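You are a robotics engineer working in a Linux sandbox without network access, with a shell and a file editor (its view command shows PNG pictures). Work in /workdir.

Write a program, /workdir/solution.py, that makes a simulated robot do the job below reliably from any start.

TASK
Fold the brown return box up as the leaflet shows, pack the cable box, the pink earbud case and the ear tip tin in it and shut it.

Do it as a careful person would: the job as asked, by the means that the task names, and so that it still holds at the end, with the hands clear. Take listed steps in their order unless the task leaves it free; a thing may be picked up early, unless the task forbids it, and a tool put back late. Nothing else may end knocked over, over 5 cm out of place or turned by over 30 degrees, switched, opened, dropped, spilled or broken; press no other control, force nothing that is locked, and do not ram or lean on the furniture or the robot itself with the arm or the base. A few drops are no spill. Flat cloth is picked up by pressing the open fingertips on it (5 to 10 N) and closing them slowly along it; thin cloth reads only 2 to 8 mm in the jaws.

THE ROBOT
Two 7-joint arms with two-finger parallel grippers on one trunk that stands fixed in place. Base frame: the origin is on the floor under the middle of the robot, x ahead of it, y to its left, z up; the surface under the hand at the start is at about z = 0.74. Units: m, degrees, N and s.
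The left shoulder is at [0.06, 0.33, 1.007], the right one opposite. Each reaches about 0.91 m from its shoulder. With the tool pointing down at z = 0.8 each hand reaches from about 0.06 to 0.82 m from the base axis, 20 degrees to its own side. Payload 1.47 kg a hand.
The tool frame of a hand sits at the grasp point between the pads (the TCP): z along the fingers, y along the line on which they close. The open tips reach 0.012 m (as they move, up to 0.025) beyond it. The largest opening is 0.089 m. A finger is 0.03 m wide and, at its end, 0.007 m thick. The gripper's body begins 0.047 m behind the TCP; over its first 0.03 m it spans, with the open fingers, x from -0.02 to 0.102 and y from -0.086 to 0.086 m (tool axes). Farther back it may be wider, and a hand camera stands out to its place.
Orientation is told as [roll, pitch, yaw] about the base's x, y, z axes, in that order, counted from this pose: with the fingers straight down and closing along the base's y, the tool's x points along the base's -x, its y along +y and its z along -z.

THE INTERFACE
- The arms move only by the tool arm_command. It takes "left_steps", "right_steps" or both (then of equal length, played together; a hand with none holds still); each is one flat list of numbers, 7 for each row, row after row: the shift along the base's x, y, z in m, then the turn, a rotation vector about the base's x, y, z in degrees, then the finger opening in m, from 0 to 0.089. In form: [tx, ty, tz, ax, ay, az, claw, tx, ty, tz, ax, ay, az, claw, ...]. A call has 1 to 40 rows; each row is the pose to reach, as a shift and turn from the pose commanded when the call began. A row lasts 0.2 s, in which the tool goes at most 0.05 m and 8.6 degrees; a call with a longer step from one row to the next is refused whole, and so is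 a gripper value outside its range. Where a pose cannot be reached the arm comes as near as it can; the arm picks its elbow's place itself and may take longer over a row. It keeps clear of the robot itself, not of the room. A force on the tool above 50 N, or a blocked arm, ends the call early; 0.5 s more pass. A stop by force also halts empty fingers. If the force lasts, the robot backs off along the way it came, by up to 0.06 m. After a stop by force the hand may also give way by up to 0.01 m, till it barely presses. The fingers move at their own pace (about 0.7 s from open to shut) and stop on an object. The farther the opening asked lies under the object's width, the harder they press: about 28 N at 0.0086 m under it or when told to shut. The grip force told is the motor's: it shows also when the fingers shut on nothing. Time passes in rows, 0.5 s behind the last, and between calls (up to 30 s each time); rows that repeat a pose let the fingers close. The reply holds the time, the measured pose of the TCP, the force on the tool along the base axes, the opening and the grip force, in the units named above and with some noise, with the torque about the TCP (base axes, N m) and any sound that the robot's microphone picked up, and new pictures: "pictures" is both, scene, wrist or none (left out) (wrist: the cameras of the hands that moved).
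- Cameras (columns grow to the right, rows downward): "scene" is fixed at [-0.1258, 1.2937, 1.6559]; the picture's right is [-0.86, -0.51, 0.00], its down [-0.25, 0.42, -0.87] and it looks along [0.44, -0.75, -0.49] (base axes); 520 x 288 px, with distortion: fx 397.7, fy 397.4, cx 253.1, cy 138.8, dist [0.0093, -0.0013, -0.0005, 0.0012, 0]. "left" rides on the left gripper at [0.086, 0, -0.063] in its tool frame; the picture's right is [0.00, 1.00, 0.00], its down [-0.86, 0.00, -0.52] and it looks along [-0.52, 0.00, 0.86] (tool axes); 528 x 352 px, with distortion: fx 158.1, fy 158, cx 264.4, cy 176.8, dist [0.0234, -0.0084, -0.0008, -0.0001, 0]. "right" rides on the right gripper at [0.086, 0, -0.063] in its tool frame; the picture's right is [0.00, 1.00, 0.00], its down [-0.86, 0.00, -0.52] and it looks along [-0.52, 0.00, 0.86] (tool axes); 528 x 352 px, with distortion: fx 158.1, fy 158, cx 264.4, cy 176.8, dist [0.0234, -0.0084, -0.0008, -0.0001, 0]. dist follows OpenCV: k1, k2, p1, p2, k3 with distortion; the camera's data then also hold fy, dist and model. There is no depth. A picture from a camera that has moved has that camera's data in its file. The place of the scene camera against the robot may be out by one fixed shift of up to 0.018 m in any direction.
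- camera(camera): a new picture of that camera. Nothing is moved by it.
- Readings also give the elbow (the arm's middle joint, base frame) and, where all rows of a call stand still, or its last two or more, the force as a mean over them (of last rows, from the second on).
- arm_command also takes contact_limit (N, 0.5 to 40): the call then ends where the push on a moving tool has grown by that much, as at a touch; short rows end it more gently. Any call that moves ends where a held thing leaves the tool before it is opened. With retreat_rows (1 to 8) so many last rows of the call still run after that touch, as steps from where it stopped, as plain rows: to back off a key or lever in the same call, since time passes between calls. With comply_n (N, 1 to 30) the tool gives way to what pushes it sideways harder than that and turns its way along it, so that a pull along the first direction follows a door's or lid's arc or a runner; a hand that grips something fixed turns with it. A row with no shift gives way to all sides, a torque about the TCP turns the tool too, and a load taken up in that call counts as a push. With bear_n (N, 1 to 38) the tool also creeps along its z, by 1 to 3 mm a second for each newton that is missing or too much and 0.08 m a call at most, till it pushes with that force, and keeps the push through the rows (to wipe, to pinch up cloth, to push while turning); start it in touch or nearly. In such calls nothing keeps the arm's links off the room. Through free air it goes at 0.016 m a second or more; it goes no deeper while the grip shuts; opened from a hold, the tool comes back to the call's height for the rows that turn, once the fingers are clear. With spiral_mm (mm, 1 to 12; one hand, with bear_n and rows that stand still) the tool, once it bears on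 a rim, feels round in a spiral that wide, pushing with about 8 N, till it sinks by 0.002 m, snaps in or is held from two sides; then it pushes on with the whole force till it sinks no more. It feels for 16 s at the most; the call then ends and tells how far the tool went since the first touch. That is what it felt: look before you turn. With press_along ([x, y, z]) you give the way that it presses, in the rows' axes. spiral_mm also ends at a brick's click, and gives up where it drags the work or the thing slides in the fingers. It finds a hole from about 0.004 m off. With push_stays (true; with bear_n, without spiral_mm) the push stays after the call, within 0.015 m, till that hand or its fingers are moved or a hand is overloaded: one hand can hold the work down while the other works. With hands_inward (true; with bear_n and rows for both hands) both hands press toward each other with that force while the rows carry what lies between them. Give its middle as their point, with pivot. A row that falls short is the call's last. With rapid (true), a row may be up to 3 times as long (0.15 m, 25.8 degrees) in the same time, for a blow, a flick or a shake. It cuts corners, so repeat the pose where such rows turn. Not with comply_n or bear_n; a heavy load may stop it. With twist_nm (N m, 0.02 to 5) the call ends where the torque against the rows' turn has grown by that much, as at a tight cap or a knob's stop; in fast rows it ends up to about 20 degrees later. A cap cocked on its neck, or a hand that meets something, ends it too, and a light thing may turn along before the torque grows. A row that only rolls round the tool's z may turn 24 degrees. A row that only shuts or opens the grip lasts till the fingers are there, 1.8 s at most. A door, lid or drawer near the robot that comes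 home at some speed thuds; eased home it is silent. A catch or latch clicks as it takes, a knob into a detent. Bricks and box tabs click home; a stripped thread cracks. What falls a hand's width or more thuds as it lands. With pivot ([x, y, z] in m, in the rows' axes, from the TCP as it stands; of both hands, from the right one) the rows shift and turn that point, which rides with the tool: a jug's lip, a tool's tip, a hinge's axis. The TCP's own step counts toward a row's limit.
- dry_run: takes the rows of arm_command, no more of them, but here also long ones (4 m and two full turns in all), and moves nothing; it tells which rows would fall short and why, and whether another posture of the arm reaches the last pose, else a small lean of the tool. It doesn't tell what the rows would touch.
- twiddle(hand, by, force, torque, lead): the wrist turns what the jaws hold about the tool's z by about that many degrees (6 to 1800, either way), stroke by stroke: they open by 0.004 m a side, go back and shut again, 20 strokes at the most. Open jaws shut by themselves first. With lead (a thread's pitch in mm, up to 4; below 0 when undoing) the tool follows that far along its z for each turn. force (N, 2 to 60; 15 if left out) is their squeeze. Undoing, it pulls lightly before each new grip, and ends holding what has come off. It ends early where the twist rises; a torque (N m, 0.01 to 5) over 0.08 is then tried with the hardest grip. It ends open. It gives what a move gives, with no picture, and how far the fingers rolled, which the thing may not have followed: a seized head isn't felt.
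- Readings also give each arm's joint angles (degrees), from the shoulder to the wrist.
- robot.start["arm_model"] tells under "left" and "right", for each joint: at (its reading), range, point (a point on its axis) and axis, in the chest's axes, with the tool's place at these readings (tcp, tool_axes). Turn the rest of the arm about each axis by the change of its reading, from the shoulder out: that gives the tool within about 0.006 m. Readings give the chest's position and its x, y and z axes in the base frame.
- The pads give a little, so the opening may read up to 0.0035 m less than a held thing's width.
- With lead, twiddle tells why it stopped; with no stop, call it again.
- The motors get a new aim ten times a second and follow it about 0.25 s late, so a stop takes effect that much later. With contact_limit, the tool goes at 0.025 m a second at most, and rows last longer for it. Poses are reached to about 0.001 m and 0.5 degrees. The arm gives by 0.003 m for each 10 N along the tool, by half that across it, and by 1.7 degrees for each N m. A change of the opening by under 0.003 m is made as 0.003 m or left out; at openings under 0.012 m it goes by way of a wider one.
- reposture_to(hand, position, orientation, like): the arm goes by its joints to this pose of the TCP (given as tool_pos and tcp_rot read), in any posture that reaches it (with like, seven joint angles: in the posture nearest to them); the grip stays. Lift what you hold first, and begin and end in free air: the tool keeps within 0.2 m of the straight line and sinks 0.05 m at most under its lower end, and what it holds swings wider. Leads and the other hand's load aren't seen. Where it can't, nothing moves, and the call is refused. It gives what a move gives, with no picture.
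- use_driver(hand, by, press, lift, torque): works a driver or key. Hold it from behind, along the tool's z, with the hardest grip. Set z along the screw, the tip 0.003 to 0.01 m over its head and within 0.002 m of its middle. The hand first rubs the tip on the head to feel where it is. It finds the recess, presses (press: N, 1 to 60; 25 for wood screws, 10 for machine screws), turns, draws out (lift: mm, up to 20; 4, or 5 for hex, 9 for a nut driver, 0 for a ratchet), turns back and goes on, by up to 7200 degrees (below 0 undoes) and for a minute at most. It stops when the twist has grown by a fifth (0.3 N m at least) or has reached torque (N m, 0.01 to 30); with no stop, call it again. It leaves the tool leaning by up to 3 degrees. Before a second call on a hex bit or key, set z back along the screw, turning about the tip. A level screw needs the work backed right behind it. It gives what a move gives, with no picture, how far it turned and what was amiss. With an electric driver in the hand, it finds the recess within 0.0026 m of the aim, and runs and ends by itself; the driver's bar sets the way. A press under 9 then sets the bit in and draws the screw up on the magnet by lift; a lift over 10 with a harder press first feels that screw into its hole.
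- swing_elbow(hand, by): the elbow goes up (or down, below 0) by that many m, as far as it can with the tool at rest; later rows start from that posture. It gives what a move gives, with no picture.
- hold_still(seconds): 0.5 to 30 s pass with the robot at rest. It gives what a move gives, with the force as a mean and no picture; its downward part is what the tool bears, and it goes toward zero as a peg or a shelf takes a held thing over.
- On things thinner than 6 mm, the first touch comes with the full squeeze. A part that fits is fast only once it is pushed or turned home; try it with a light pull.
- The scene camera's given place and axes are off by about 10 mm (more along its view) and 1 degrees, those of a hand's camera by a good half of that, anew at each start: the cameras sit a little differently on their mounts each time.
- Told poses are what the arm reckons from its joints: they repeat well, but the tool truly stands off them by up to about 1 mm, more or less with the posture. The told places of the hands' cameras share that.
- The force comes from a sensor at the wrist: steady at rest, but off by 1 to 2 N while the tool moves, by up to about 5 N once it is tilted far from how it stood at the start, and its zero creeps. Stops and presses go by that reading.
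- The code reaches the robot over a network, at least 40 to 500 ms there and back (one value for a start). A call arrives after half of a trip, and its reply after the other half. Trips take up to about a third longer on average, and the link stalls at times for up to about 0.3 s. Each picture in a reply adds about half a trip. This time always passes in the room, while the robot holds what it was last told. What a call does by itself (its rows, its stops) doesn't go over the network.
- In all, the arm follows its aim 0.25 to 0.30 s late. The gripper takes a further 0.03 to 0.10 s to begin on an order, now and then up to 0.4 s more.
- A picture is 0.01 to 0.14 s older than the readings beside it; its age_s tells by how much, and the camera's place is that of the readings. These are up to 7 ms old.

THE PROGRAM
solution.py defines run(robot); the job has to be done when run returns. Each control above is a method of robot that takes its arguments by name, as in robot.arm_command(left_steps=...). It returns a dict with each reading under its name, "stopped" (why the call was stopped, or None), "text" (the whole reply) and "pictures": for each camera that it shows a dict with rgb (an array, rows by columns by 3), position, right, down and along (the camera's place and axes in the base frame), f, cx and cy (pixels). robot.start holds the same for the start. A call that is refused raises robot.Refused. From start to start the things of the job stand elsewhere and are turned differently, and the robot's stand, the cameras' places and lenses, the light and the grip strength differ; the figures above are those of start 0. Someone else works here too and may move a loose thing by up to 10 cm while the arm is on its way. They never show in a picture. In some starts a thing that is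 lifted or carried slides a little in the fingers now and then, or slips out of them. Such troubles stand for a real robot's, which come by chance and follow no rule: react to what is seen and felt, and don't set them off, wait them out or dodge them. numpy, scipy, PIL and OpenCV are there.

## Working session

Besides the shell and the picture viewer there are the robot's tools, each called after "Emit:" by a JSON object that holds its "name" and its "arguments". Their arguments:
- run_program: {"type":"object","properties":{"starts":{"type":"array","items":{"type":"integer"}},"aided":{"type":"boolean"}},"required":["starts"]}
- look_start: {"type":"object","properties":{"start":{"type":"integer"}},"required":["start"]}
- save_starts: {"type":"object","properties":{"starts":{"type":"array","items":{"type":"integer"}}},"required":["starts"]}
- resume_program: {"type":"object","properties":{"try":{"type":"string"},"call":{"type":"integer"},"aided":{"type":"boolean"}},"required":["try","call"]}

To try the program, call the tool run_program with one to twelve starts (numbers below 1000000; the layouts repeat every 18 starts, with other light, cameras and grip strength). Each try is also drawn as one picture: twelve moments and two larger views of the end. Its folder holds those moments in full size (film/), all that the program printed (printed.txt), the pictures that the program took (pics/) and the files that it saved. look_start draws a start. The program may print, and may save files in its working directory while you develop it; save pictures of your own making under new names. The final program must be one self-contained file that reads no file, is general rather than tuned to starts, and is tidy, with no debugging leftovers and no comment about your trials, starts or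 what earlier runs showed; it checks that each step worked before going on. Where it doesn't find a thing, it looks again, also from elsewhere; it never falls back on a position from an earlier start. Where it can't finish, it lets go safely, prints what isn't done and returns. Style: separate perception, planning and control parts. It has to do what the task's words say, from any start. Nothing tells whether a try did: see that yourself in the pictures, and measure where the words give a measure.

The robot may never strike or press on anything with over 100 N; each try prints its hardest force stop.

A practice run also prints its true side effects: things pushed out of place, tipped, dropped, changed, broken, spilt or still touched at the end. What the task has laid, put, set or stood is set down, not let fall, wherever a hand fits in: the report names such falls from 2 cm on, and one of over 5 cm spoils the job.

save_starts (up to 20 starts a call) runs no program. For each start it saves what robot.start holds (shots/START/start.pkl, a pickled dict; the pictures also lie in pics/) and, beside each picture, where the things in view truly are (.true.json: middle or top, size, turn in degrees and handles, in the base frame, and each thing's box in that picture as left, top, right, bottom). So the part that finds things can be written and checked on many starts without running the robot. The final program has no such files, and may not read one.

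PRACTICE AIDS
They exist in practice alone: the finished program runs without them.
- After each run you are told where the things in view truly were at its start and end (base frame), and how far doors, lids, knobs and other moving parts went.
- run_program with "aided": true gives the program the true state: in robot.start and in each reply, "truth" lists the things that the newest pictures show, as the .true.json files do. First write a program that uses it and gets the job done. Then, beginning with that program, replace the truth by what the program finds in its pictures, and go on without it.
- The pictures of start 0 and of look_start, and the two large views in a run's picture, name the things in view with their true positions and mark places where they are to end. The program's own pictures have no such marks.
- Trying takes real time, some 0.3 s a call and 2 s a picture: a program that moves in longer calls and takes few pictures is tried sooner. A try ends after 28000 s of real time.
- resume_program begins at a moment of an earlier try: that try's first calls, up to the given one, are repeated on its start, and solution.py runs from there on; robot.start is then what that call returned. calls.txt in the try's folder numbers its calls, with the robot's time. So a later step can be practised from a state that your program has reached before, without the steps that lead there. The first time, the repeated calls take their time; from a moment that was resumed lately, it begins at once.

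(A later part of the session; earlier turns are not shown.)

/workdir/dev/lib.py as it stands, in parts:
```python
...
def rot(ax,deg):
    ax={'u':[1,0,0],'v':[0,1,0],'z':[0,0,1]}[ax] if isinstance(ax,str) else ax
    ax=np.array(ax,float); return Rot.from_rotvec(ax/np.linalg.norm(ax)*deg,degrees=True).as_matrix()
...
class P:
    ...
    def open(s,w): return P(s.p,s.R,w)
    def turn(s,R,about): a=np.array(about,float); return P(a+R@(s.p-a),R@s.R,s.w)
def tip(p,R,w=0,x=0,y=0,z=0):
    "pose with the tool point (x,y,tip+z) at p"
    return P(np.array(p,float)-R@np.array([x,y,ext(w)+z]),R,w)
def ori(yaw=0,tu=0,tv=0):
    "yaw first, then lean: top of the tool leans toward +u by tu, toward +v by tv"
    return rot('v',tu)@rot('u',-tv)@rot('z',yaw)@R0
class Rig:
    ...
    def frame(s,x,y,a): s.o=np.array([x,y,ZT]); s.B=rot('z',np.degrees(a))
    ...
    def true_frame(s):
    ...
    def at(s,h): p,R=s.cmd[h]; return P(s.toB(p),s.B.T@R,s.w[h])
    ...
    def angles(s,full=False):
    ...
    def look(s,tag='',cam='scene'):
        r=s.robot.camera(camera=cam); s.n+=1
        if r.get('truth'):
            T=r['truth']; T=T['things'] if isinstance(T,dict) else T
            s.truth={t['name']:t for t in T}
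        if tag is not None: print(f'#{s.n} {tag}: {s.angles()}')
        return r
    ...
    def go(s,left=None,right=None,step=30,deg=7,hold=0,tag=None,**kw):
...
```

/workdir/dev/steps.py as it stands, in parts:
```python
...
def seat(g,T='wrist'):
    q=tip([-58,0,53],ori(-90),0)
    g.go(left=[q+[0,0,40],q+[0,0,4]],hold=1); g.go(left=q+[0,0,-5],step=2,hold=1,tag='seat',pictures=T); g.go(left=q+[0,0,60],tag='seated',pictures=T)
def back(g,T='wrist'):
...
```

```bash
cd /workdir && ls && cat solution.py && cat dev/lib.py && cat dev/steps.py && cat last.sh
```

```text
dev
last.sh
pics
runs
shots
solution.py
start0
v
import sys; sys.path.insert(0,'/workdir/dev')
from steps import *
def run(robot):
    g=Rig(robot); g.frame(*g.true_frame()); g.angles()
    g.go(right=tip([230,0,130],ori(-90),89)); seat(g); g.go(left=tip([0,0,130],ori(0,-18,0),0)); back(g)
    g.go(left=g.at('left')+[0,0,140],hold=2,tag='left up',pictures='both')
import numpy as np, cv2, json
from scipy.spatial.transform import Rotation as Rot
R0=np.diag([-1.,1,-1])
HANDS=('left','right')
ZT=0.74
def rpy2R(r): return Rot.from_euler('xyz',r,degrees=True).as_matrix()@R0
def R2rpy(R): return Rot.from_matrix(R@R0).as_euler('xyz',degrees=True)
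def rot(ax,deg):
    ax={'u':[1,0,0],'v':[0,1,0],'z':[0,0,1]}[ax] if isinstance(ax,str) else ax
    ax=np.array(ax,float); return Rot.from_rotvec(ax/np.linalg.norm(ax)*deg,degrees=True).as_matrix()
def ext(w):
    "mm"
    s=(w/2+26.0-35)/55
    return 12+55*np.sqrt(1-s*s)-42.04
SHORT={'left side':'LS','right side':'RS','left front ear':'LF','right front ear':'RF','left back ear':'LB','right back ear':'RB','front wall':'FW','wall top':'WT','inner wall':'IW','back wall':'BW','lid':'LID','left lid wing':'LW','right lid wing':'RW','lid flap':'FL'}
def fm(x): return '('+','.join(f'{a:.0f}'.replace('-0','0') if abs(a)<0.5 else f'{a:.0f}' for a in x)+')'
import builtins,os
def print(*a):
    if os.environ.get('LOCAL'): builtins.print(*a)
    else:
        with open('out.txt','a') as f: builtins.print(*a,file=f)
class P:
    "pose in box frame: mm"
    def __init__(s,p,R,w): s.p=np.array(p,float); s.R=np.array(R); s.w=float(w)
    def __add__(s,d): return P(s.p+np.array(d),s.R,s.w)
    def open(s,w): return P(s.p,s.R,w)
    def turn(s,R,about): a=np.array(about,float); return P(a+R@(s.p-a),R@s.R,s.w)
def tip(p,R,w=0,x=0,y=0,z=0):
    "pose with the tool point (x,y,tip+z) at p"
    return P(np.array(p,float)-R@np.array([x,y,ext(w)+z]),R,w)
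def ori(yaw=0,tu=0,tv=0):
    "yaw first, then lean: top of the tool leans toward +u by tu, toward +v by tv"
    return rot('v',tu)@rot('u',-tv)@rot('z',yaw)@R0
class Rig:
    J=False
    def __init__(s,robot):
        s.robot=robot; s.last=robot.start; s.n=0
        s.cmd={}; 
        for h in HANDS: s.sync(h); 
        s.w={h:s.last[h+'_opening']*1000 for h in HANDS}
        s.o=np.array([0,0,ZT]); s.B=np.eye(3); s.truth={}
        s.note(robot.start)
    def sync(s,h): s.cmd[h]=(np.array(s.last[h+'_tool_pos']),rpy2R(s.last[h+'_tcp_rot']))
    def frame(s,x,y,a): s.o=np.array([x,y,ZT]); s.B=rot('z',np.degrees(a))
    def note(s,r):
        s.last=r
        if not hasattr(s.robot,'snap'):
            with open('log.jsonl','a') as f: f.write(json.dumps({'n':s.n,**{k:np.asarray(v).tolist() for k,v in r.items() if k.startswith(('left','right','time'))}})+'\n')
        if r.get('truth') and r.get('pictures'):
            T=r['truth']; T=T['things'] if isinstance(T,dict) else T
            s.truth={t['name']:t for t in T}
    def true_frame(s):
        b=s.truth['brown return box']; a=np.radians(b['yaw']+90)
        ref={'back wall':(61.6,0),'front wall':(-61.6,0),'left side':(0,91.5),'right side':(0,-91.5)}
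        A=[(0,0)];Bp=[b['centre'][:2]]
        for n,p in ref.items():
            t=s.truth.get('brown return box '+n)
            if t: A.append(p);Bp.append(t['pivot'][:2])
        A=np.array(A)/1000;Bp=np.array(Bp); c=Bp.mean(0)-rot('z',np.degrees(a))[:2,:2]@A.mean(0)
        if len(A)>=4:
            H=(A-A.mean(0)).T@(Bp-Bp.mean(0)); a=np.arctan2(H[0,1]-H[1,0],H[0,0]+H[1,1])
            c=Bp.mean(0)-rot('z',np.degrees(a))[:2,:2]@A.mean(0)
        return c[0],c[1],a
    def toB(s,p): return s.B.T@(np.array(p)-s.o)*1000
    def at(s,h): p,R=s.cmd[h]; return P(s.toB(p),s.B.T@R,s.w[h])
    def meas(s,h): return P(s.toB(s.last[h+'_tool_pos']),s.B.T@rpy2R(s.last[h+'_tcp_rot']),s.last[h+'_opening']*1000)
    def force(s,h): return s.B.T@np.array(s.last[h+'_force'])
    def angles(s,full=False):
        if not hasattr(s,'seen') or full: s.seen={}
        now={v:s.truth['brown return box '+k]['now'] for k,v in SHORT.items() if 'brown return box '+k in s.truth}
        out=' '.join(f"{v}={a:.0f}" for v,a in now.items() if abs(a-s.seen.get(v,0))>1.4)
        s.seen.update({v:a for v,a in now.items() if abs(a-s.seen.get(v,0))>1.4})
        b=s.truth.get('brown return box')
        if b:
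            x=np.r_[s.toB(b['centre']),(b['yaw']+90-np.degrees(np.arctan2(s.B[1,0],s.B[0,0]))+180)%360-180,b['tilt']]
            if abs(x-s.seen.get('box',np.array([0,0,1.5,0,0]))).max()>1.6: out+=f" |box {fm(x)}"; s.seen['box']=x
        return out
    def look(s,tag='',cam='scene'):
        r=s.robot.camera(camera=cam); s.n+=1
        if r.get('truth'):
            T=r['truth']; T=T['things'] if isinstance(T,dict) else T
            s.truth={t['name']:t for t in T}
        if tag is not None: print(f'#{s.n} {tag}: {s.angles()}')
        return r
    def wait(s,t): s.n+=1; s.last=s.robot.hold_still(seconds=t)
    def go(s,left=None,right=None,step=30,deg=7,hold=0,tag=None,**kw):
        paths={h:([p] if isinstance(p,P) else list(p)) for h,p in (('left',left),('right',right)) if p is not None}
        m=max(len(p) for p in paths.values())
        for h in paths: paths[h]=[s.at(h)]+paths[h]+[paths[h][-1]]*(m-len(paths[h]))
        rows={h:[] for h in paths}
        for k in range(m):
            n=1
            for h,p in paths.items():
                a,b=p[k],p[k+1]
                n=max(n,np.linalg.norm(b.p-a.p)/step,np.degrees(Rot.from_matrix(b.R@a.R.T).magnitude())/deg)
            n=int(np.ceil(n-1e-6))
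            for h,p in paths.items():
                a,b=p[k],p[k+1]; rv=Rot.from_matrix(b.R@a.R.T).as_rotvec()
                for i in range(1,n+1):
                    rows[h].append(P(a.p+(b.p-a.p)*i/n,Rot.from_rotvec(rv*i/n).as_matrix()@a.R,a.w+(b.w-a.w)*i/n))
        for h in rows: rows[h]+=[rows[h][-1]]*hold
        N=len(next(iter(rows.values()))); i0=0; pics=kw.pop('pictures',None)
        while i0<N:
            i1=min(N,i0+40); args={}
            for h in rows:
                p0,Ra=s.cmd[h]
                for i in range(i0,i1):
                    if np.degrees(Rot.from_matrix(s.B@rows[h][i].R@Ra.T).magnitude())>170: i1=i;break
            for h in rows:
                p0,Ra=s.cmd[h]; fl=[]
                for q in rows[h][i0:i1]:
                    fl+=list(s.o+s.B@q.p/1000-p0)+list(Rot.from_matrix(s.B@q.R@Ra.T).as_rotvec(degrees=True))+[min(max(q.w,0),89)/1000]
                args[h+'_steps']=[float(x) for x in fl]
            if pics and i1==N: args['pictures']=pics
            r=s.robot.arm_command(**args,**kw); s.n+=1; s.note(r)
            extra=[l for l in r['text'].split('\n') if l and not l.split(':')[0].replace(' ','_') in KNOWN and 'joints allow' not in l and 'mean force' not in l and 'still pressing' not in l and not l.startswith('truth')]
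            bad=r['stopped'] or 'out of reach' in r['text']
            for h in rows:
                q=rows[h][i1-1]; s.cmd[h]=(s.o+s.B@q.p/1000,s.B@q.R); s.w[h]=q.w
                if bad or 'bear_n' in kw or 'comply_n' in kw: s.sync(h)
            if 'contact_limit' in kw: extra=[e for e in extra if 'as much as was asked' not in e]
            extra=[e for e in extra if 'held thing left' not in e]
            if extra: print(f'#{s.n} !!',[e.replace('; the commanded pose is now the measured one','')[:170] for e in extra] or r['stopped'])
            if r['stopped'] and 'held thing left' in r['text']:
                import re; i0+=max(1,int(re.search(r'stopped in row (\d+)',r['text']).group(1))-1); bad=False
                if i0>=N: i0=N-1
                continue
            if bad: break
            i0=i1
        if tag is not None:
            o=''
            for h in rows:
                e=s.meas(h).p-rows[h][-1].p; F=s.force(h); o+=' '+h[0].upper()
                if abs(e).max()>1.4: o+=f' e{fm(e)}'
                if abs(F).max()>1.2: o+=f' F{fm(F)}'
                if abs(s.meas(h).w-rows[h][-1].w)>1.2: o+=f' w{s.meas(h).w:.1f}'
                if s.J: o+=f" J{fm(s.last[h+'_joint angles'])}"
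            print(f'#{s.n} {tag}:{o}', s.angles() if pics else '')
        return not bad
    def repost(s,h,q,like=None):
        kw={'like':[float(x) for x in like]} if like is not None else {}
        r=s.robot.reposture_to(hand=h,position=[float(x) for x in s.o+s.B@q.p/1000],orientation=[float(x) for x in R2rpy(s.B@q.R)],**kw); s.n+=1
        s.last=r; s.wait(0.5); s.sync(h)
        print(f'#{s.n} repost',h,r[h+'_joint angles'])
KNOWN={'time_s','chest_position','chest_axes'}|{h+'_'+k for h in HANDS for k in ('tool_pos','tcp_rot','force','torque','opening','grasp_force','joint_angles','elbow')}
import kin
def best_q(arm,hand,p,R):
    mid=arm.lim.mean(1); half=(arm.lim[:,1]-arm.lim[:,0])/2; out=[]
    def pull(q,P,A): return -((q-mid)/half)**7*3-0.25*np.array([q[0]-.3,0,q[2],0,q[4]*.3,0,0])
    for j7 in (-100,0,100):
        j,e=arm.ik(p,R,np.radians([15,5,0,110,0,65,j7]),pull,it=80)
        if e<1e-3: out.append(j)
    return min(out,key=lambda j:abs(j[6]))
ARMS=kin.arms()
def auto(s,h,q):
    j=best_q(ARMS[h],h,s.o+s.B@q.p/1000,s.B@q.R)
    s.repost(h,q,np.degrees(j))
    s.go(**{h:q},hold=1)
Rig.auto=auto
def shot(s,name,cam):
    import pickle
    r=s.look(None,cam); pickle.dump((r['pictures'][cam],{k:v for k,v in s.last.items() if k not in('pictures','text')},s.truth),open(name+'.pkl','wb'))
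Rig.shot=shot
from lib import *
PINCH=11
OTHER={'left':'right','right':'left'}; HAND={1:'left',-1:'right'}
def fing(p,n,lean,w,side,yaw,roll=0):
    "pad tip of the finger on side*n at p; tool top leans toward n"
    n=np.array([n[0],n[1],0.]); t=np.cross([0,0,1],n)
    R=rot(t,lean)@rot(n,roll)@rot('z',yaw)@R0
    return tip(p,R,w,y=side*np.sign(R[:,1]@(rot(t,lean)@n))*w/2)
def snap(g,tag):
    if hasattr(g,'views'): g.robot.snap(tag,[(az,el,g.o+g.B@np.array(c)/1000) for az,el,c in g.views])
def hold(g,h,q,force=22):
    g.go(**{h:[q+[0,0,70],q+[0,0,4]]},hold=1)
    g.go(**{h:[g.at(h)]*8},bear_n=force,push_stays=True,press_along=[0,0,-1],tag='hold')
def catch(g,h,hinge,n,L,yaw,end=40,lean=36,w=36):
    n3=np.array([n[0],n[1],0.]); H=np.array([hinge[0],hinge[1],0.])
    pad=lambda r,a,l,z=0,w=89: fing(H+n3*r*np.cos(np.radians(a))+[0,0,z+r*np.sin(np.radians(a))],n,l,w,1,yaw)
    g.go(**{h:[pad(L+6,0,2.5,70),pad(L+6,0,2.5,3)]},hold=1)
    g.go(**{h:pad(L+6,0,2.5,-2.5)},step=0.6,contact_limit=1.5)
    z0=(g.meas(h).p-pad(L+6,0,2.5).p)[2]-0.5
    g.go(**{h:[pad(L+2,0,2.5,z0),pad(L-5.5,0,2.5,z0)]},step=1.5,hold=2,tag=f'in z0={z0:.1f}')
    A=np.linspace(0,end,9)[1:]
    path=[pad(L-5.5,a,2.5+(lean-2.5)*max(0,(a/end-0.15)/0.85),z0) for a in A]
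    g.go(**{h:path},step=3,hold=1,tag=f"arc",pictures="wrist"); snap(g,'arc')
    g.go(**{h:[pad(L-5.5,end*.75,lean,z0),pad(L+4,end*.5,lean+4,z0),pad(L+12,0,38,7),pad(L+12,0,38,7,w)]},step=6,hold=2,tag=f'off',pictures='wrist'); snap(g,'off')
    return pad
def side(g,sg,top=135):
    h=HAND[sg]; pad0=catch(g,h,(0,sg*91.5),(0,sg),50.3,180,42,18); pad=lambda r,a,l,z=0:pad0(r,a,l,z,36)
    g.go(**{h:[pad(42,0,38,6.5),pad(40,20,38),pad(38,35,38),pad(36,55,38)]},step=4,hold=1,tag='under',pictures='wrist'); snap(g,'under')
    over=lambda a,r=36:pad0(r,a,np.interp(a,[60,170],[38,16]),np.interp(a,[60,130,170],[1.5,1.5,4]),np.interp(a,[120,150],[36,22]))
    g.go(**{h:[over(a) for a in np.linspace(60,130,7)[1:]]},step=8,hold=1,tag='130',pictures='wrist')
    for a in (140,150,160,top): g.go(**{h:over(a,38)},step=3,hold=2,tag=f'{a}',pictures='wrist')
    snap(g,'over')
    g.go(**{h:[over(a,38) for a in (150,130)]+[pad(40,105,25),pad(45,70,25),pad(55,50,25),pad(55,50,25,50)]},step=12,hold=1,tag='rel',pictures='wrist')
def ear(g,sg,e):
    h=HAND[sg]; I=lambda x,v,z,l,w: fing([e*(58.3+x),sg*v,z],(0,sg),l,w,-1,180)
    g.go(**{h:[I(45,160,75,25,0),I(45,153,10,25,0)]})
    arc=[I(46*np.cos(a)+16,102-46*np.sin(a),10+6*max(a,0)/1.57,25,0) for a in np.radians([-45,-20,0,20,40,60,80])]
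    g.go(**{h:arc},step=10,hold=1,tag='ear80',pictures='wrist'); snap(g,'ear')
    g.go(**{h:[I(22,55,20,18,30),I(20,52,24,8,70),I(5,52,24,8,70),I(-14,54,24,8,65),I(-28,64,24,8,48)]},step=10,hold=1,tag='ear130',pictures='wrist'); snap(g,'ear')
    g.go(**{h:[I(-32,77,24,6,28),I(-32,86,24,4,PINCH)]},step=8,hold=3,tag='pinch',pictures='wrist'); snap(g,'pinch')
    g.go(**{h:[I(-32,72,26,6,36),I(-28,58,28,8,56),I(-14,54,45,8,60),I(-14,54,80,8,60)]},step=12,hold=1,tag='rel',pictures='wrist')
def up(g,h,q=None):
    g.go(**{h:g.at(h)+[0,0,90]},hold=1); g.sync(h)
    if q is not None: g.go(**{h:q})
park=lambda sg,w=89:tip([0,sg*190,110],ori(180),w)
def sides(g,top=168):
    g.go(left=park(1)+[0,0,40],right=park(-1)+[0,0,40])
    hold(g,'right',tip([0,-20,0],ori(180,0,-22),y=+6)); side(g,1,top); g.go(left=park(1)); up(g,'right',park(-1))
    hold(g,'left',tip([0,25,0],ori(180,0,20),y=-6)); side(g,-1,top)
def ears(g):
    ear(g,-1,-1); ear(g,-1,1); g.go(right=park(-1)); up(g,'left',park(1))
    hold(g,'right',tip([0,-25,0],ori(180,0,-20),y=+6)); ear(g,1,-1); ear(g,1,1); g.go(left=park(1)); up(g,'right',park(-1))

def front_up(g):
    g.go(left=tip([40,120,130],ori(90,20,0),0),right=tip([-120,-120,130],ori(-90),89))
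    hold(g,'left',tip([22,0,0],ori(90,20,0),y=6),28)
    pad0=catch(g,'right',(-61.5,0),(-1,0),103.3,-90,38,14,w=0)
    pad=lambda r,a,l,z=0:pad0(r,a,l,z,0)
    g.go(right=[pad(96,0,40,10)]+[pad(92-a*.05,a,40-a*.2) for a in (12,25,40,55,70,84)],step=8,hold=1,tag='up',pictures='wrist'); snap(g,'up')
def I(psi,r,lean,w=None,v=0):
    a=np.radians(psi); u,z=-55.5+r*np.sin(a),52+r*np.cos(a)
    if w is None: w=(u+63.5)/np.cos(np.radians(lean))
    return fing([u,v,z],(-1,0),lean,w,-1,-90)
def front_over(g):
    g.go(right=[I(0,40,22,10),I(25,40,20,40)],step=6,hold=1,tag='25',pictures='wrist'); snap(g,'25')
    g.go(right=[I(50,40,20,55),I(75,39,20,55)],step=6,hold=1,tag='75',pictures='wrist'); snap(g,'75')
    g.go(left=g.at('left')+[25,0,90],hold=1); g.sync('left')
    for psi,r,l in ((100,37,18),(125,36,12),(150,36,6),(170,36,2)):
        g.go(right=I(psi,r,l),step=4,hold=1,tag=f'{psi}',pictures='wrist'); snap(g,f'{psi}')
    g.go(right=tip([-58,0,16],ori(-90),4),hold=3,tag='pinch',pictures='wrist'); snap(g,'pinch')
    g.go(right=tip([-58,0,16],ori(-90),25),hold=3,tag='open',pictures='wrist'); snap(g,'open')

def upright(g):
    q=lambda sg,v,z:tip([0,sg*v,z],ori(180,0,sg*10),50,y=-sg*25)
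    g.go(left=[q(1,128,90),q(1,128,36)],right=[q(-1,128,90),q(-1,128,36)])
    g.go(left=q(1,91,36),right=q(-1,91,36),step=6,hold=2,tag='upright',pictures='wrist')
    g.go(left=[q(1,115,36),q(1,115,90)],right=[q(-1,115,36),q(-1,115,90)],step=12,tag='rel',pictures='wrist')

def polar(H,n,yaw,z0=0,side=1):
    n3=np.array([n[0],n[1],0.]); H=np.array([H[0],H[1],H[2] if len(H)>2 else 0.])
    return lambda r,a,l,w=89,z=0: fing(H+n3*r*np.cos(np.radians(a))+[0,0,z+z0+r*np.sin(np.radians(a))],n,l,w,side,yaw)
def touch(g,h,q):
    g.go(**{h:[q+[0,0,70],q+[0,0,3]]},hold=1)
    g.go(**{h:q+[0,0,-2.5]},step=0.6,contact_limit=1.5)
    return (g.meas(h).p-q.p)[2]-0.5

def base(g,x,y,z,yaw=180,w=89):
    return P(g.toB([x,y,ZT+z/1000]),g.B.T@ori(yaw),w)
def move_item(g,h,name,x,y,yaw,wid):
    c=g.truth[name]['centre']; q=tip(g.toB([c[0],c[1],ZT+.004]),g.B.T@ori(yaw),wid); d=g.toB([x,y,ZT+.004])-g.toB([c[0],c[1],ZT+.004])
    g.go(**{h:[q.open(wid+25)+[0,0,60],q.open(wid+25)]},hold=1); g.go(**{h:q.open(wid-12)},hold=3,tag='grip')
    q=q.open(wid-12); g.go(**{h:[q+[0,0,12],q+d+[0,0,12],q+d+[0,0,.5]]},hold=1,tag='put'); g.go(**{h:(q+d).open(wid+25)},hold=2); g.go(**{h:(q+d).open(wid+25)+[0,0,90]})
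def carry(g,h,x,y,yaw,tilt=20,lift=35):
    grip=lambda w,t:tip([0,-91.5,1.5],ori(180,0,-t),4,z=24).open(w)
    g.go(**{h:[grip(40,6)+[0,0,70],grip(40,6)]},hold=1); g.go(**{h:grip(0,6)},hold=3,tag='grip',pictures='wrist')
    q=grip(0,tilt)+[0,0,lift]; g.go(**{h:q},step=10,deg=4,hold=2,tag='lift',pictures='both')
    d=g.toB([x,y,ZT]); da=(yaw-np.degrees(np.arctan2(g.B[1,0],g.B[0,0]))+180)%360-180; c=np.array([50,0,0]); dc=d+rot('z',da)@c-c
    g.go(**{h:[q.turn(rot('z',da*t),c)+dc*t for t in np.linspace(0,1,9)[1:]]},step=15,deg=6,hold=1,tag='turn',pictures='both')
    g.frame(x,y,np.radians(yaw)); g.go(**{h:grip(0,2)+[0,0,.5]},step=10,deg=4,hold=2,tag='down',pictures='both')
    g.go(**{h:grip(30,2)},hold=2); g.go(**{h:grip(30,2)+[0,0,120]},tag='up',pictures='both')

def front(g,T='wrist'):
    h='left'; L=53.3; n=(-1,0)
    hold(g,'right',tip([25,0,0],ori(-90,30,0),y=0),26)
    z0=touch(g,h,polar((-111.5,0),n,-90)(L+6,0,2.5)); pad=polar((-111.5,0),n,-90,z0)
    g.go(left=[pad(L+2,0,2.5),pad(L-6.5,0,2.5)],step=1.5,hold=2,tag=f'in z0={z0:.1f}')
    g.go(left=[pad(L-6.5,a,2.5+a*.2) for a in (5,10,15,20,25,30,36,42,46)],step=3,hold=1,tag=f'curl',pictures=T)
    g.go(left=[pad(L-6.5,32,14),pad(L+4,22,18),pad(L+8,0,22,z=4)],step=6,hold=2,tag='off',pictures=T)
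    pad=polar((-61.5,0),n,-90,z0)
    for r,a,l,w in ((98.5,2,22,89),(98,10,22,89),(97,20,22,89),(96,32,22,89),(94,45,22,89),(85,52,22,70),(70,55,22,55),(52,60,22,50),(43,75,18,50),(42,90,10,50)):
        g.go(left=pad(r,a,l,w),step=4,hold=1,tag=f'arc{a}',pictures=T)
    g.go(left=[pad(43,70,15,60),pad(55,45,22,80),pad(70,35,22,89),pad(70,35,22,89,z=75)],step=8,hold=1,tag='rel',pictures=T)
def over(g,T='wrist'):
    n=(-1,0); C=lambda u,z,l,w=0: fing([u,0,z],n,l,w,-1,-90)
    g.go(left=[C(-155,115,35),C(-155,60,35)],hold=1,tag='pre',pictures=T)
    for u,z,l in ((-120,60,35),(-95,72,32),(-75,82,28),(-55,85,24),(-42,83,22)): g.go(left=C(u,z,l),step=5,hold=1,tag=f'C{u}',pictures=T)
    for psi,r,l,w in ((40,37,22,20),(50,37,22,55),(75,38,22,55),(100,38,20,None),(125,37,14,None),(150,36,6,None),(170,36,2,None)):
        g.go(left=I(psi,r,l,w),step=4,hold=1,tag=f'{psi}',pictures=T)
    g.go(left=tip([-58,0,16],ori(-90),4),hold=3,tag='pinch',pictures=T)
    g.go(left=tip([-58,0,16],ori(-90),25),hold=3,tag='open',pictures=T)

def seat(g,T='wrist'):
    q=tip([-58,0,53],ori(-90),0)
    g.go(left=[q+[0,0,40],q+[0,0,4]],hold=1); g.go(left=q+[0,0,-5],step=2,hold=1,tag='seat',pictures=T); g.go(left=q+[0,0,60],tag='seated',pictures=T)
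def back(g,T='wrist'):
    h='right'; n=(1,0); L=206.2
    g.go(left=tip([0,0,130],ori(0,-18,0),0)) if 0 else None
    hold(g,'left',tip([0,0,0],ori(0,-18,0)),24)
    z0=touch(g,h,polar((61.6,0),n,-90)(L+6,0,2.5)); pad=polar((61.6,0),n,-90,z0)
    g.go(right=[pad(L+2,0,2.5),pad(L-5,0,2.5)],step=1.5,hold=2,tag=f'in z0={z0:.1f}')
    for A in ((2,4,7,10,14,18),(22,26,30),(34,38)):
        g.go(right=[pad(L-5,a,2.5+a*.3) for a in A],step=7,hold=1,tag=f'arc{A}',pictures=T)
    g.go(right=[pad(L-5,30,14),pad(L-4,22,14),pad(L+4,16,14),pad(L+10,6,20)],step=8,hold=2,tag='off',pictures=T)
    for r,a,l,w in ((L-6,6,20,89),(L-6,15,20,89),(L-7,30,20,89),(L-9,45,20,89),(L-14,60,20,60),(L-22,75,20,40),(L-28,90,20,36),(L-28,97,20,36)):
        g.go(right=[pad(r,a-7,l,w),pad(r,a,l,w)] if a>20 else pad(r,a,l,w),step=10,hold=1,tag=f'arc{a}',pictures=T)
    inn=polar((61.6,0),n,-90,z0,-1)
    for r,a,l,w in ((180,75,10,36),(180,55,0,36),(180,40,-5,45),(180,25,-8,60),(180,12,-8,60),(180,1.5,-8,60)):
        g.go(right=inn(r,a,l,w),step=12,hold=1,tag=f'lay{a}',pictures=T)
d=$(ls -d /workdir/runs/* | tail -1); echo $d $(date +%T); f=$(find $d -name out.txt); cut -c1-230 $f
```

```bash
cd /workdir && cat runs/028_start12/solution.py && ls runs && cat dev/show.py
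```

```text
import sys; sys.path.insert(0,'/workdir/dev')
from steps import *
def run(robot):
    g=Rig(robot); g.frame(*g.true_frame()); g.angles(); T='wrist'
    n=(-1,0); C=lambda u,z,l,w=0: fing([u,0,z],n,l,w,-1,-90)
    g.go(left=[C(-155,115,35),C(-155,60,35)])
    g.go(left=[C(u,z,l) for u,z,l in ((-120,60,35),(-95,72,32),(-75,82,28),(-55,85,24),(-42,83,22))]+[I(40,37,22,20),I(50,38,22,55),I(75,40,22,55),I(100,41,20)],step=6,hold=1,tag='100',pictures=T)
    for psi,r,l,w in ((125,41,14,None),(140,41,8,None),(152,41,4,None)):
        g.go(left=I(psi,r,l,w),step=4,hold=1,tag=f'{psi}',pictures=T)
    for w,z in ((31,12),(31,5),(24,5),(18,6),(10,7),(0,8),(0,10),(0,7)):
        g.go(left=fing([-63.5,0,z],n,0,max(w,9),1,-90).open(w),hold=2,tag=f'w{w} z{z}',pictures=T)
    g.go(left=tip([-58,0,16],ori(-90),30),hold=3,tag='open',pictures=T)
    up(g,'left'); up(g,'right'); g.look('end')
002_start8
003_start8
004_start6
005_start6
006_start6
007_start6
008_start6
009_start6
010_start6
011_start6
012_start6
013_start6
014_start12
015_start12
016_start12
017_start12
018_start12
019_start12
020_start12
021_start12
022_start12
023_start12
024_start12
025_start12
026_start12
027_start12
028_start12
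029_start12
import sys,glob,cv2,numpy as np
# show.py run pattern... : mosaic of the run's pictures
d=sorted(glob.glob('/workdir/runs/'+sys.argv[1]+'*'))[-1]; cols=int(sys.argv[2]); sc=float(sys.argv[3]); fs=[]
for p in sys.argv[4:]:
    p,_,sl=p.partition(':'); f=sorted(glob.glob(d+'/'+p)); fs+=eval('f['+sl+']') if sl else f
ims=[]
for f in fs:
    im=cv2.imread(f); im=cv2.resize(im,(int(528*sc),int(352*sc)),interpolation=cv2.INTER_CUBIC); cv2.putText(im,f.split('/')[-1][:-4],(3,13),0,.45,(0,0,255),1); ims.append(im)
ims+=[ims[0]*0]*(-len(ims)%cols)
cv2.imwrite('/workdir/v/f.png',np.vstack([np.hstack(ims[i:i+cols]) for i in range(0,len(ims),cols)]))
```

```bash
cd /workdir && cat > solution.py <<'E'
import sys; sys.path.insert(0,'/workdir/dev')
from steps import *
def run(robot):
    g=Rig(robot); g.look(None); g.frame(*g.true_frame()); g.angles()
    g.go(right=tip([230,0,130],ori(-90),89)); seat(g); g.go(left=tip([0,0,130],ori(0,-18,0),0)); back(g)
    g.go(left=g.at('left')+[0,0,140],hold=2,tag='left up',pictures='both')
E
```

```text
(no output)
```

Emit:
{"name": "resume_program", "arguments": {"try": "028_start12", "call": 126, "aided": true}}

```text
start 12: the program ran to its end; ended at 352 s after 30 calls; force stops 0; side effects: return box flap is still touched; picture: runs/030_start12/film.png
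truly, at the start (base frame, m): brown return box middle [0.469, -0.068, 0.741], turned -62.0 degrees; cable box middle [0.553, -0.308, 0.749], turned -105.0 degrees; brown return box inside top [0.471, -0.067, 0.743], turned -62.0 degrees; pink earbud case middle [0.41, 0.196, 0.751], turned 74.0 degrees; ear tip tin middle [0.385, -0.311, 0.748], turned -47.0 degrees; brown return box left side middle [0.415, 0.035, 0.741], turned to 0.0 degrees (shut 90.0, open 0.0); brown return box left front ear middle [0.337, -0.006, 0.741], turned to -0.0 degrees (shut 90.0, open 0.0); brown return box left back ear middle [0.491, 0.076, 0.741], turned to 0.0 degrees (shut 90.0, open 0.0); brown return box right front ear middle [0.446, -0.212, 0.741], turned to -0.0 degrees (shut 90.0, open 0.0); brown return box inner wall middle [0.343, -0.135, 0.741], turned to -0.0 degrees (shut 90.0, open 0.0); brown return box wall top middle [0.367, -0.122, 0.741], turned to -0.0 degrees (shut 90.0, open 0.0); brown return box front wall middle [0.392, -0.108, 0.741], turned to -0.0 degrees (shut 90.0, open 0.0); brown return box right side middle [0.524, -0.171, 0.741], turned to 0.0 degrees (shut 90.0, open 0.0); brown return box back wall middle [0.546, -0.027, 0.741], turned to -0.0 degrees (shut 90.0, open 0.0); brown return box left lid wing middle [0.571, 0.105, 0.741], turned to 0.0 degrees (shut 90.0, open 0.0); brown return box lid middle [0.618, 0.011, 0.741], turned to -0.0 degrees (shut 90.0, open 0.0)
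truly, at the end (base frame, m): brown return box middle [0.484, 0.029, 0.742], turned -180.0 degrees; cable box middle [0.553, -0.308, 0.749], turned -105.0 degrees; brown return box inside top [0.484, 0.027, 0.743], turned -180.0 degrees; ear tip tin middle [0.385, -0.311, 0.748], turned -47.0 degrees; brown return box lid flap middle [0.484, -0.216, 0.742], turned to 0.7 degrees (shut 90.0, open 0.0); brown return box lid middle [0.484, -0.139, 0.742], turned to 0.7 degrees (shut 90.0, open 0.0); brown return box wall top middle [0.484, 0.087, 0.792], turned to 80.8 degrees (shut 90.0, open 0.0); brown return box inner wall middle [0.484, 0.084, 0.768], turned to 98.3 degrees (shut 90.0, open 0.0); brown return box front wall middle [0.484, 0.091, 0.767], turned to 89.5 degrees (shut 90.0, open 0.0); brown return box right lid wing middle [0.379, -0.142, 0.742], turned to 0.0 degrees (shut 90.0, open 0.0); brown return box left lid wing middle [0.59, -0.142, 0.742], turned to 0.3 degrees (shut 90.0, open 0.0); brown return box right side middle [0.392, 0.029, 0.767], turned to 89.7 degrees (shut 90.0, open 0.0); brown return box right back ear middle [0.421, -0.029, 0.767], turned to 90.3 degrees (shut 90.0, open 0.0); brown return box left back ear middle [0.548, -0.029, 0.767], turned to 91.2 degrees (shut 90.0, open 0.0); brown return box left side middle [0.576, 0.029, 0.767], turned to 89.8 degrees (shut 90.0, open 0.0); brown return box back wall middle [0.484, -0.058, 0.742], turned to -0.7 degrees (shut 90.0, open 0.0)
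truly, parts that move: brown return box left side turns from 90 (shut) to 0 (open) degrees: 0 at the start, 0 to 89.9 on the way, 89.8 at the end; brown return box left front ear turns from 90 (shut) to 0 (open) degrees: -0 at the start, -0 to 89.9 on the way, 89.6 at the end; brown return box left back ear turns from 90 (shut) to 0 (open) degrees: 0 at the start, 0 to 91.2 on the way, 91.2 at the end; brown return box right front ear turns from 90 (shut) to 0 (open) degrees: -0 at the start, -0 to 89.6 on the way, 89.6 at the end; brown return box inner wall turns from 90 (shut) to 0 (open) degrees: -0 at the start, -0 to 100.5 on the way, 98.3 at the end; brown return box wall top turns from 90 (shut) to 0 (open) degrees: -0 at the start, -0 to 80.8 on the way, 80.8 at the end; brown return box front wall turns from 90 (shut) to 0 (open) degrees: -0 at the start, -0 to 90.4 on the way, 89.5 at the end; brown return box right side turns from 90 (shut) to 0 (open) degrees: 0 at the start, 0 to 89.7 on the way, 89.7 at the end
```

```bash
cd /workdir && ./last.sh
```

```text
/workdir/runs/030_start12 10:20:01
#4 !! ['heard: click, click']
#4 seat: L e(1,0,5) F(-1,-4,10) WT=81 IW=98
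#5 seated: L 
#8 hold: L e(1,0,3) F(-5,-8,23) 
#11 in z0=0.3: R e(4,0,0) F(6,0,2) 
#12 arc(2, 4, 7, 10, 14, 18): R e(2,0,0) F(6,1,1) BW=8 LID=12 FL=4
#13 arc(22, 26, 30): R F(3,1,0) BW=14 LID=20
#14 arc(34, 38): R BW=0 LID=4 FL=1
#15 off: R F(0,0,-2) 
#16 arc6: R F(0,0,-2) 
#17 arc15: R F(0,0,-2) 
#18 arc30: R F(0,1,-2) 
#19 arc45: R F(0,0,-2) 
#20 arc60: R F(0,0,-2)  |box (1,2,1,0,0)
#21 arc75: R F(0,1,-2) 
#22 arc90: R F(0,0,-1) 
#23 arc97: R F(0,0,-1) 
#24 lay75: R 
#25 lay55: R 
#26 lay40: R 
#27 lay25: R RF=90
#28 lay12: R 
#29 lay1.5: R LID=0
#30 left up: L e(0,0,-13) 
```

```bash
cd /workdir && cat >> dev/steps.py <<'E'

def tipup(g,T='wrist',top=91,end=38):
    q=tip([-58.4,0,18],ori(-90),9).open(34); H=[61.6,0,1.5]
    g.go(right=[q+[0,0,75],q],hold=1); q=q.open(0); g.go(right=q,hold=3,tag='grip',pictures=T)
    for A in ((10,20,30),(40,50,60),(70,80,top),(75,60,50),(end,)):
        g.go(right=[q.turn(rot('v',a),H) for a in A],step=15,deg=6,hold=1,tag=f'tip{A[-1]}',pictures=T)
    q=q.turn(rot('v',end),H).open(34); g.go(right=q,hold=2,tag='open',pictures=T)
    g.go(right=q+rot('v',end)@[0,0,60],hold=1,tag='out',pictures='both')
E
cat > solution.py <<'E'
import sys; sys.path.insert(0,'/workdir/dev')
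from steps import *
def run(robot):
    g=Rig(robot); g.look(None); g.frame(*g.true_frame()); g.angles(); g.J=True
    seat(g); g.go(left=tip([-220,0,150],ori(-90),0)); g.go(right=tip([-58,0,130],ori(-90),34)); tipup(g)
    g.go(right=tip([260,0,150],ori(-90),89),hold=1,tag='end',pictures='both')
E
```

```text
(no output)
```

Emit:
{"name": "resume_program", "arguments": {"try": "028_start12", "call": 126, "aided": true}}

```text
start 12: the program ran to its end; ended at 317 s after 16 calls; force stops 0; side effects: none; picture: runs/031_start12/film.png
truly, at the start (base frame, m): brown return box middle [0.469, -0.068, 0.741], turned -62.0 degrees; cable box middle [0.553, -0.308, 0.749], turned -105.0 degrees; brown return box inside top [0.471, -0.067, 0.743], turned -62.0 degrees; pink earbud case middle [0.41, 0.196, 0.751], turned 74.0 degrees; ear tip tin middle [0.385, -0.311, 0.748], turned -47.0 degrees; brown return box left side middle [0.415, 0.035, 0.741], turned to 0.0 degrees (shut 90.0, open 0.0); brown return box left front ear middle [0.337, -0.006, 0.741], turned to -0.0 degrees (shut 90.0, open 0.0); brown return box left back ear middle [0.491, 0.076, 0.741], turned to 0.0 degrees (shut 90.0, open 0.0); brown return box right front ear middle [0.446, -0.212, 0.741], turned to -0.0 degrees (shut 90.0, open 0.0); brown return box inner wall middle [0.343, -0.135, 0.741], turned to -0.0 degrees (shut 90.0, open 0.0); brown return box wall top middle [0.367, -0.122, 0.741], turned to -0.0 degrees (shut 90.0, open 0.0); brown return box front wall middle [0.392, -0.108, 0.741], turned to -0.0 degrees (shut 90.0, open 0.0); brown return box right side middle [0.524, -0.171, 0.741], turned to 0.0 degrees (shut 90.0, open 0.0); brown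 return box back wall middle [0.546, -0.027, 0.741], turned to -0.0 degrees (shut 90.0, open 0.0); brown return box left lid wing middle [0.571, 0.105, 0.741], turned to 0.0 degrees (shut 90.0, open 0.0); brown return box lid middle [0.618, 0.011, 0.741], turned to -0.0 degrees (shut 90.0, open 0.0)
truly, at the end (base frame, m): brown return box middle [0.481, 0.017, 0.779], turned -180.0 degrees; cable box middle [0.553, -0.308, 0.749], turned -105.0 degrees; brown return box inside top [0.481, 0.015, 0.779], turned -180.0 degrees; pink earbud case middle [0.66, 0.221, 0.751], turned 74.0 degrees; ear tip tin middle [0.385, -0.311, 0.748], turned -47.0 degrees; brown return box lid flap middle [0.482, -0.216, 0.742], turned to 0.0 degrees (shut 90.0, open 0.0); brown return box lid middle [0.482, -0.139, 0.742], turned to -0.1 degrees (shut 90.0, open 0.0); green narrow plug middle [0.529, 0.308, 0.744], turned -90.0 degrees; green lead middle [0.419, 0.334, 0.742]; green wide plug middle [0.53, 0.36, 0.744], turned -90.0 degrees; brown return box right lid wing middle [0.377, -0.142, 0.742], turned to 0.2 degrees (shut 90.0, open 0.0); brown return box left lid wing middle [0.587, -0.141, 0.742], turned to 0.3 degrees (shut 90.0, open 0.0); brown return box front wall middle [0.481, 0.051, 0.836], turned to 89.5 degrees (shut 90.0, open 0.0); brown return box inner wall middle [0.481, 0.045, 0.833], turned to 97.5 degrees (shut 90.0, open 0.0); brown return box wall top middle [0.481, 0.034, 0.854], turned to 81.5 degrees (shut 90.0, open 0.0); brown return box back wall middle [0.482, -0.057, 0.742], turned to 37.0 degrees (shut 90.0, open 0.0)
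truly, parts that move: brown return box left side turns from 90 (shut) to 0 (open) degrees: 0 at the start, 0 to 89.9 on the way, 89.9 at the end; brown return box left front ear turns from 90 (shut) to 0 (open) degrees: -0 at the start, -0 to 90 on the way, 89.6 at the end; brown return box left back ear turns from 90 (shut) to 0 (open) degrees: 0 at the start, 0 to 91.2 on the way, 90.4 at the end; brown return box right front ear turns from 90 (shut) to 0 (open) degrees: -0 at the start, -0 to -0 on the way, -0 at the end; brown return box inner wall turns from 90 (shut) to 0 (open) degrees: -0 at the start, -0 to 100.5 on the way, 97.5 at the end; brown return box wall top turns from 90 (shut) to 0 (open) degrees: -0 at the start, -0 to 81.8 on the way, 81.5 at the end; brown return box front wall turns from 90 (shut) to 0 (open) degrees: -0 at the start, -0 to 90.5 on the way, 89.5 at the end; brown return box right side turns from 90 (shut) to 0 (open) degrees: 0 at the start, 0 to 89.7 on the way, 89.7 at the end
```

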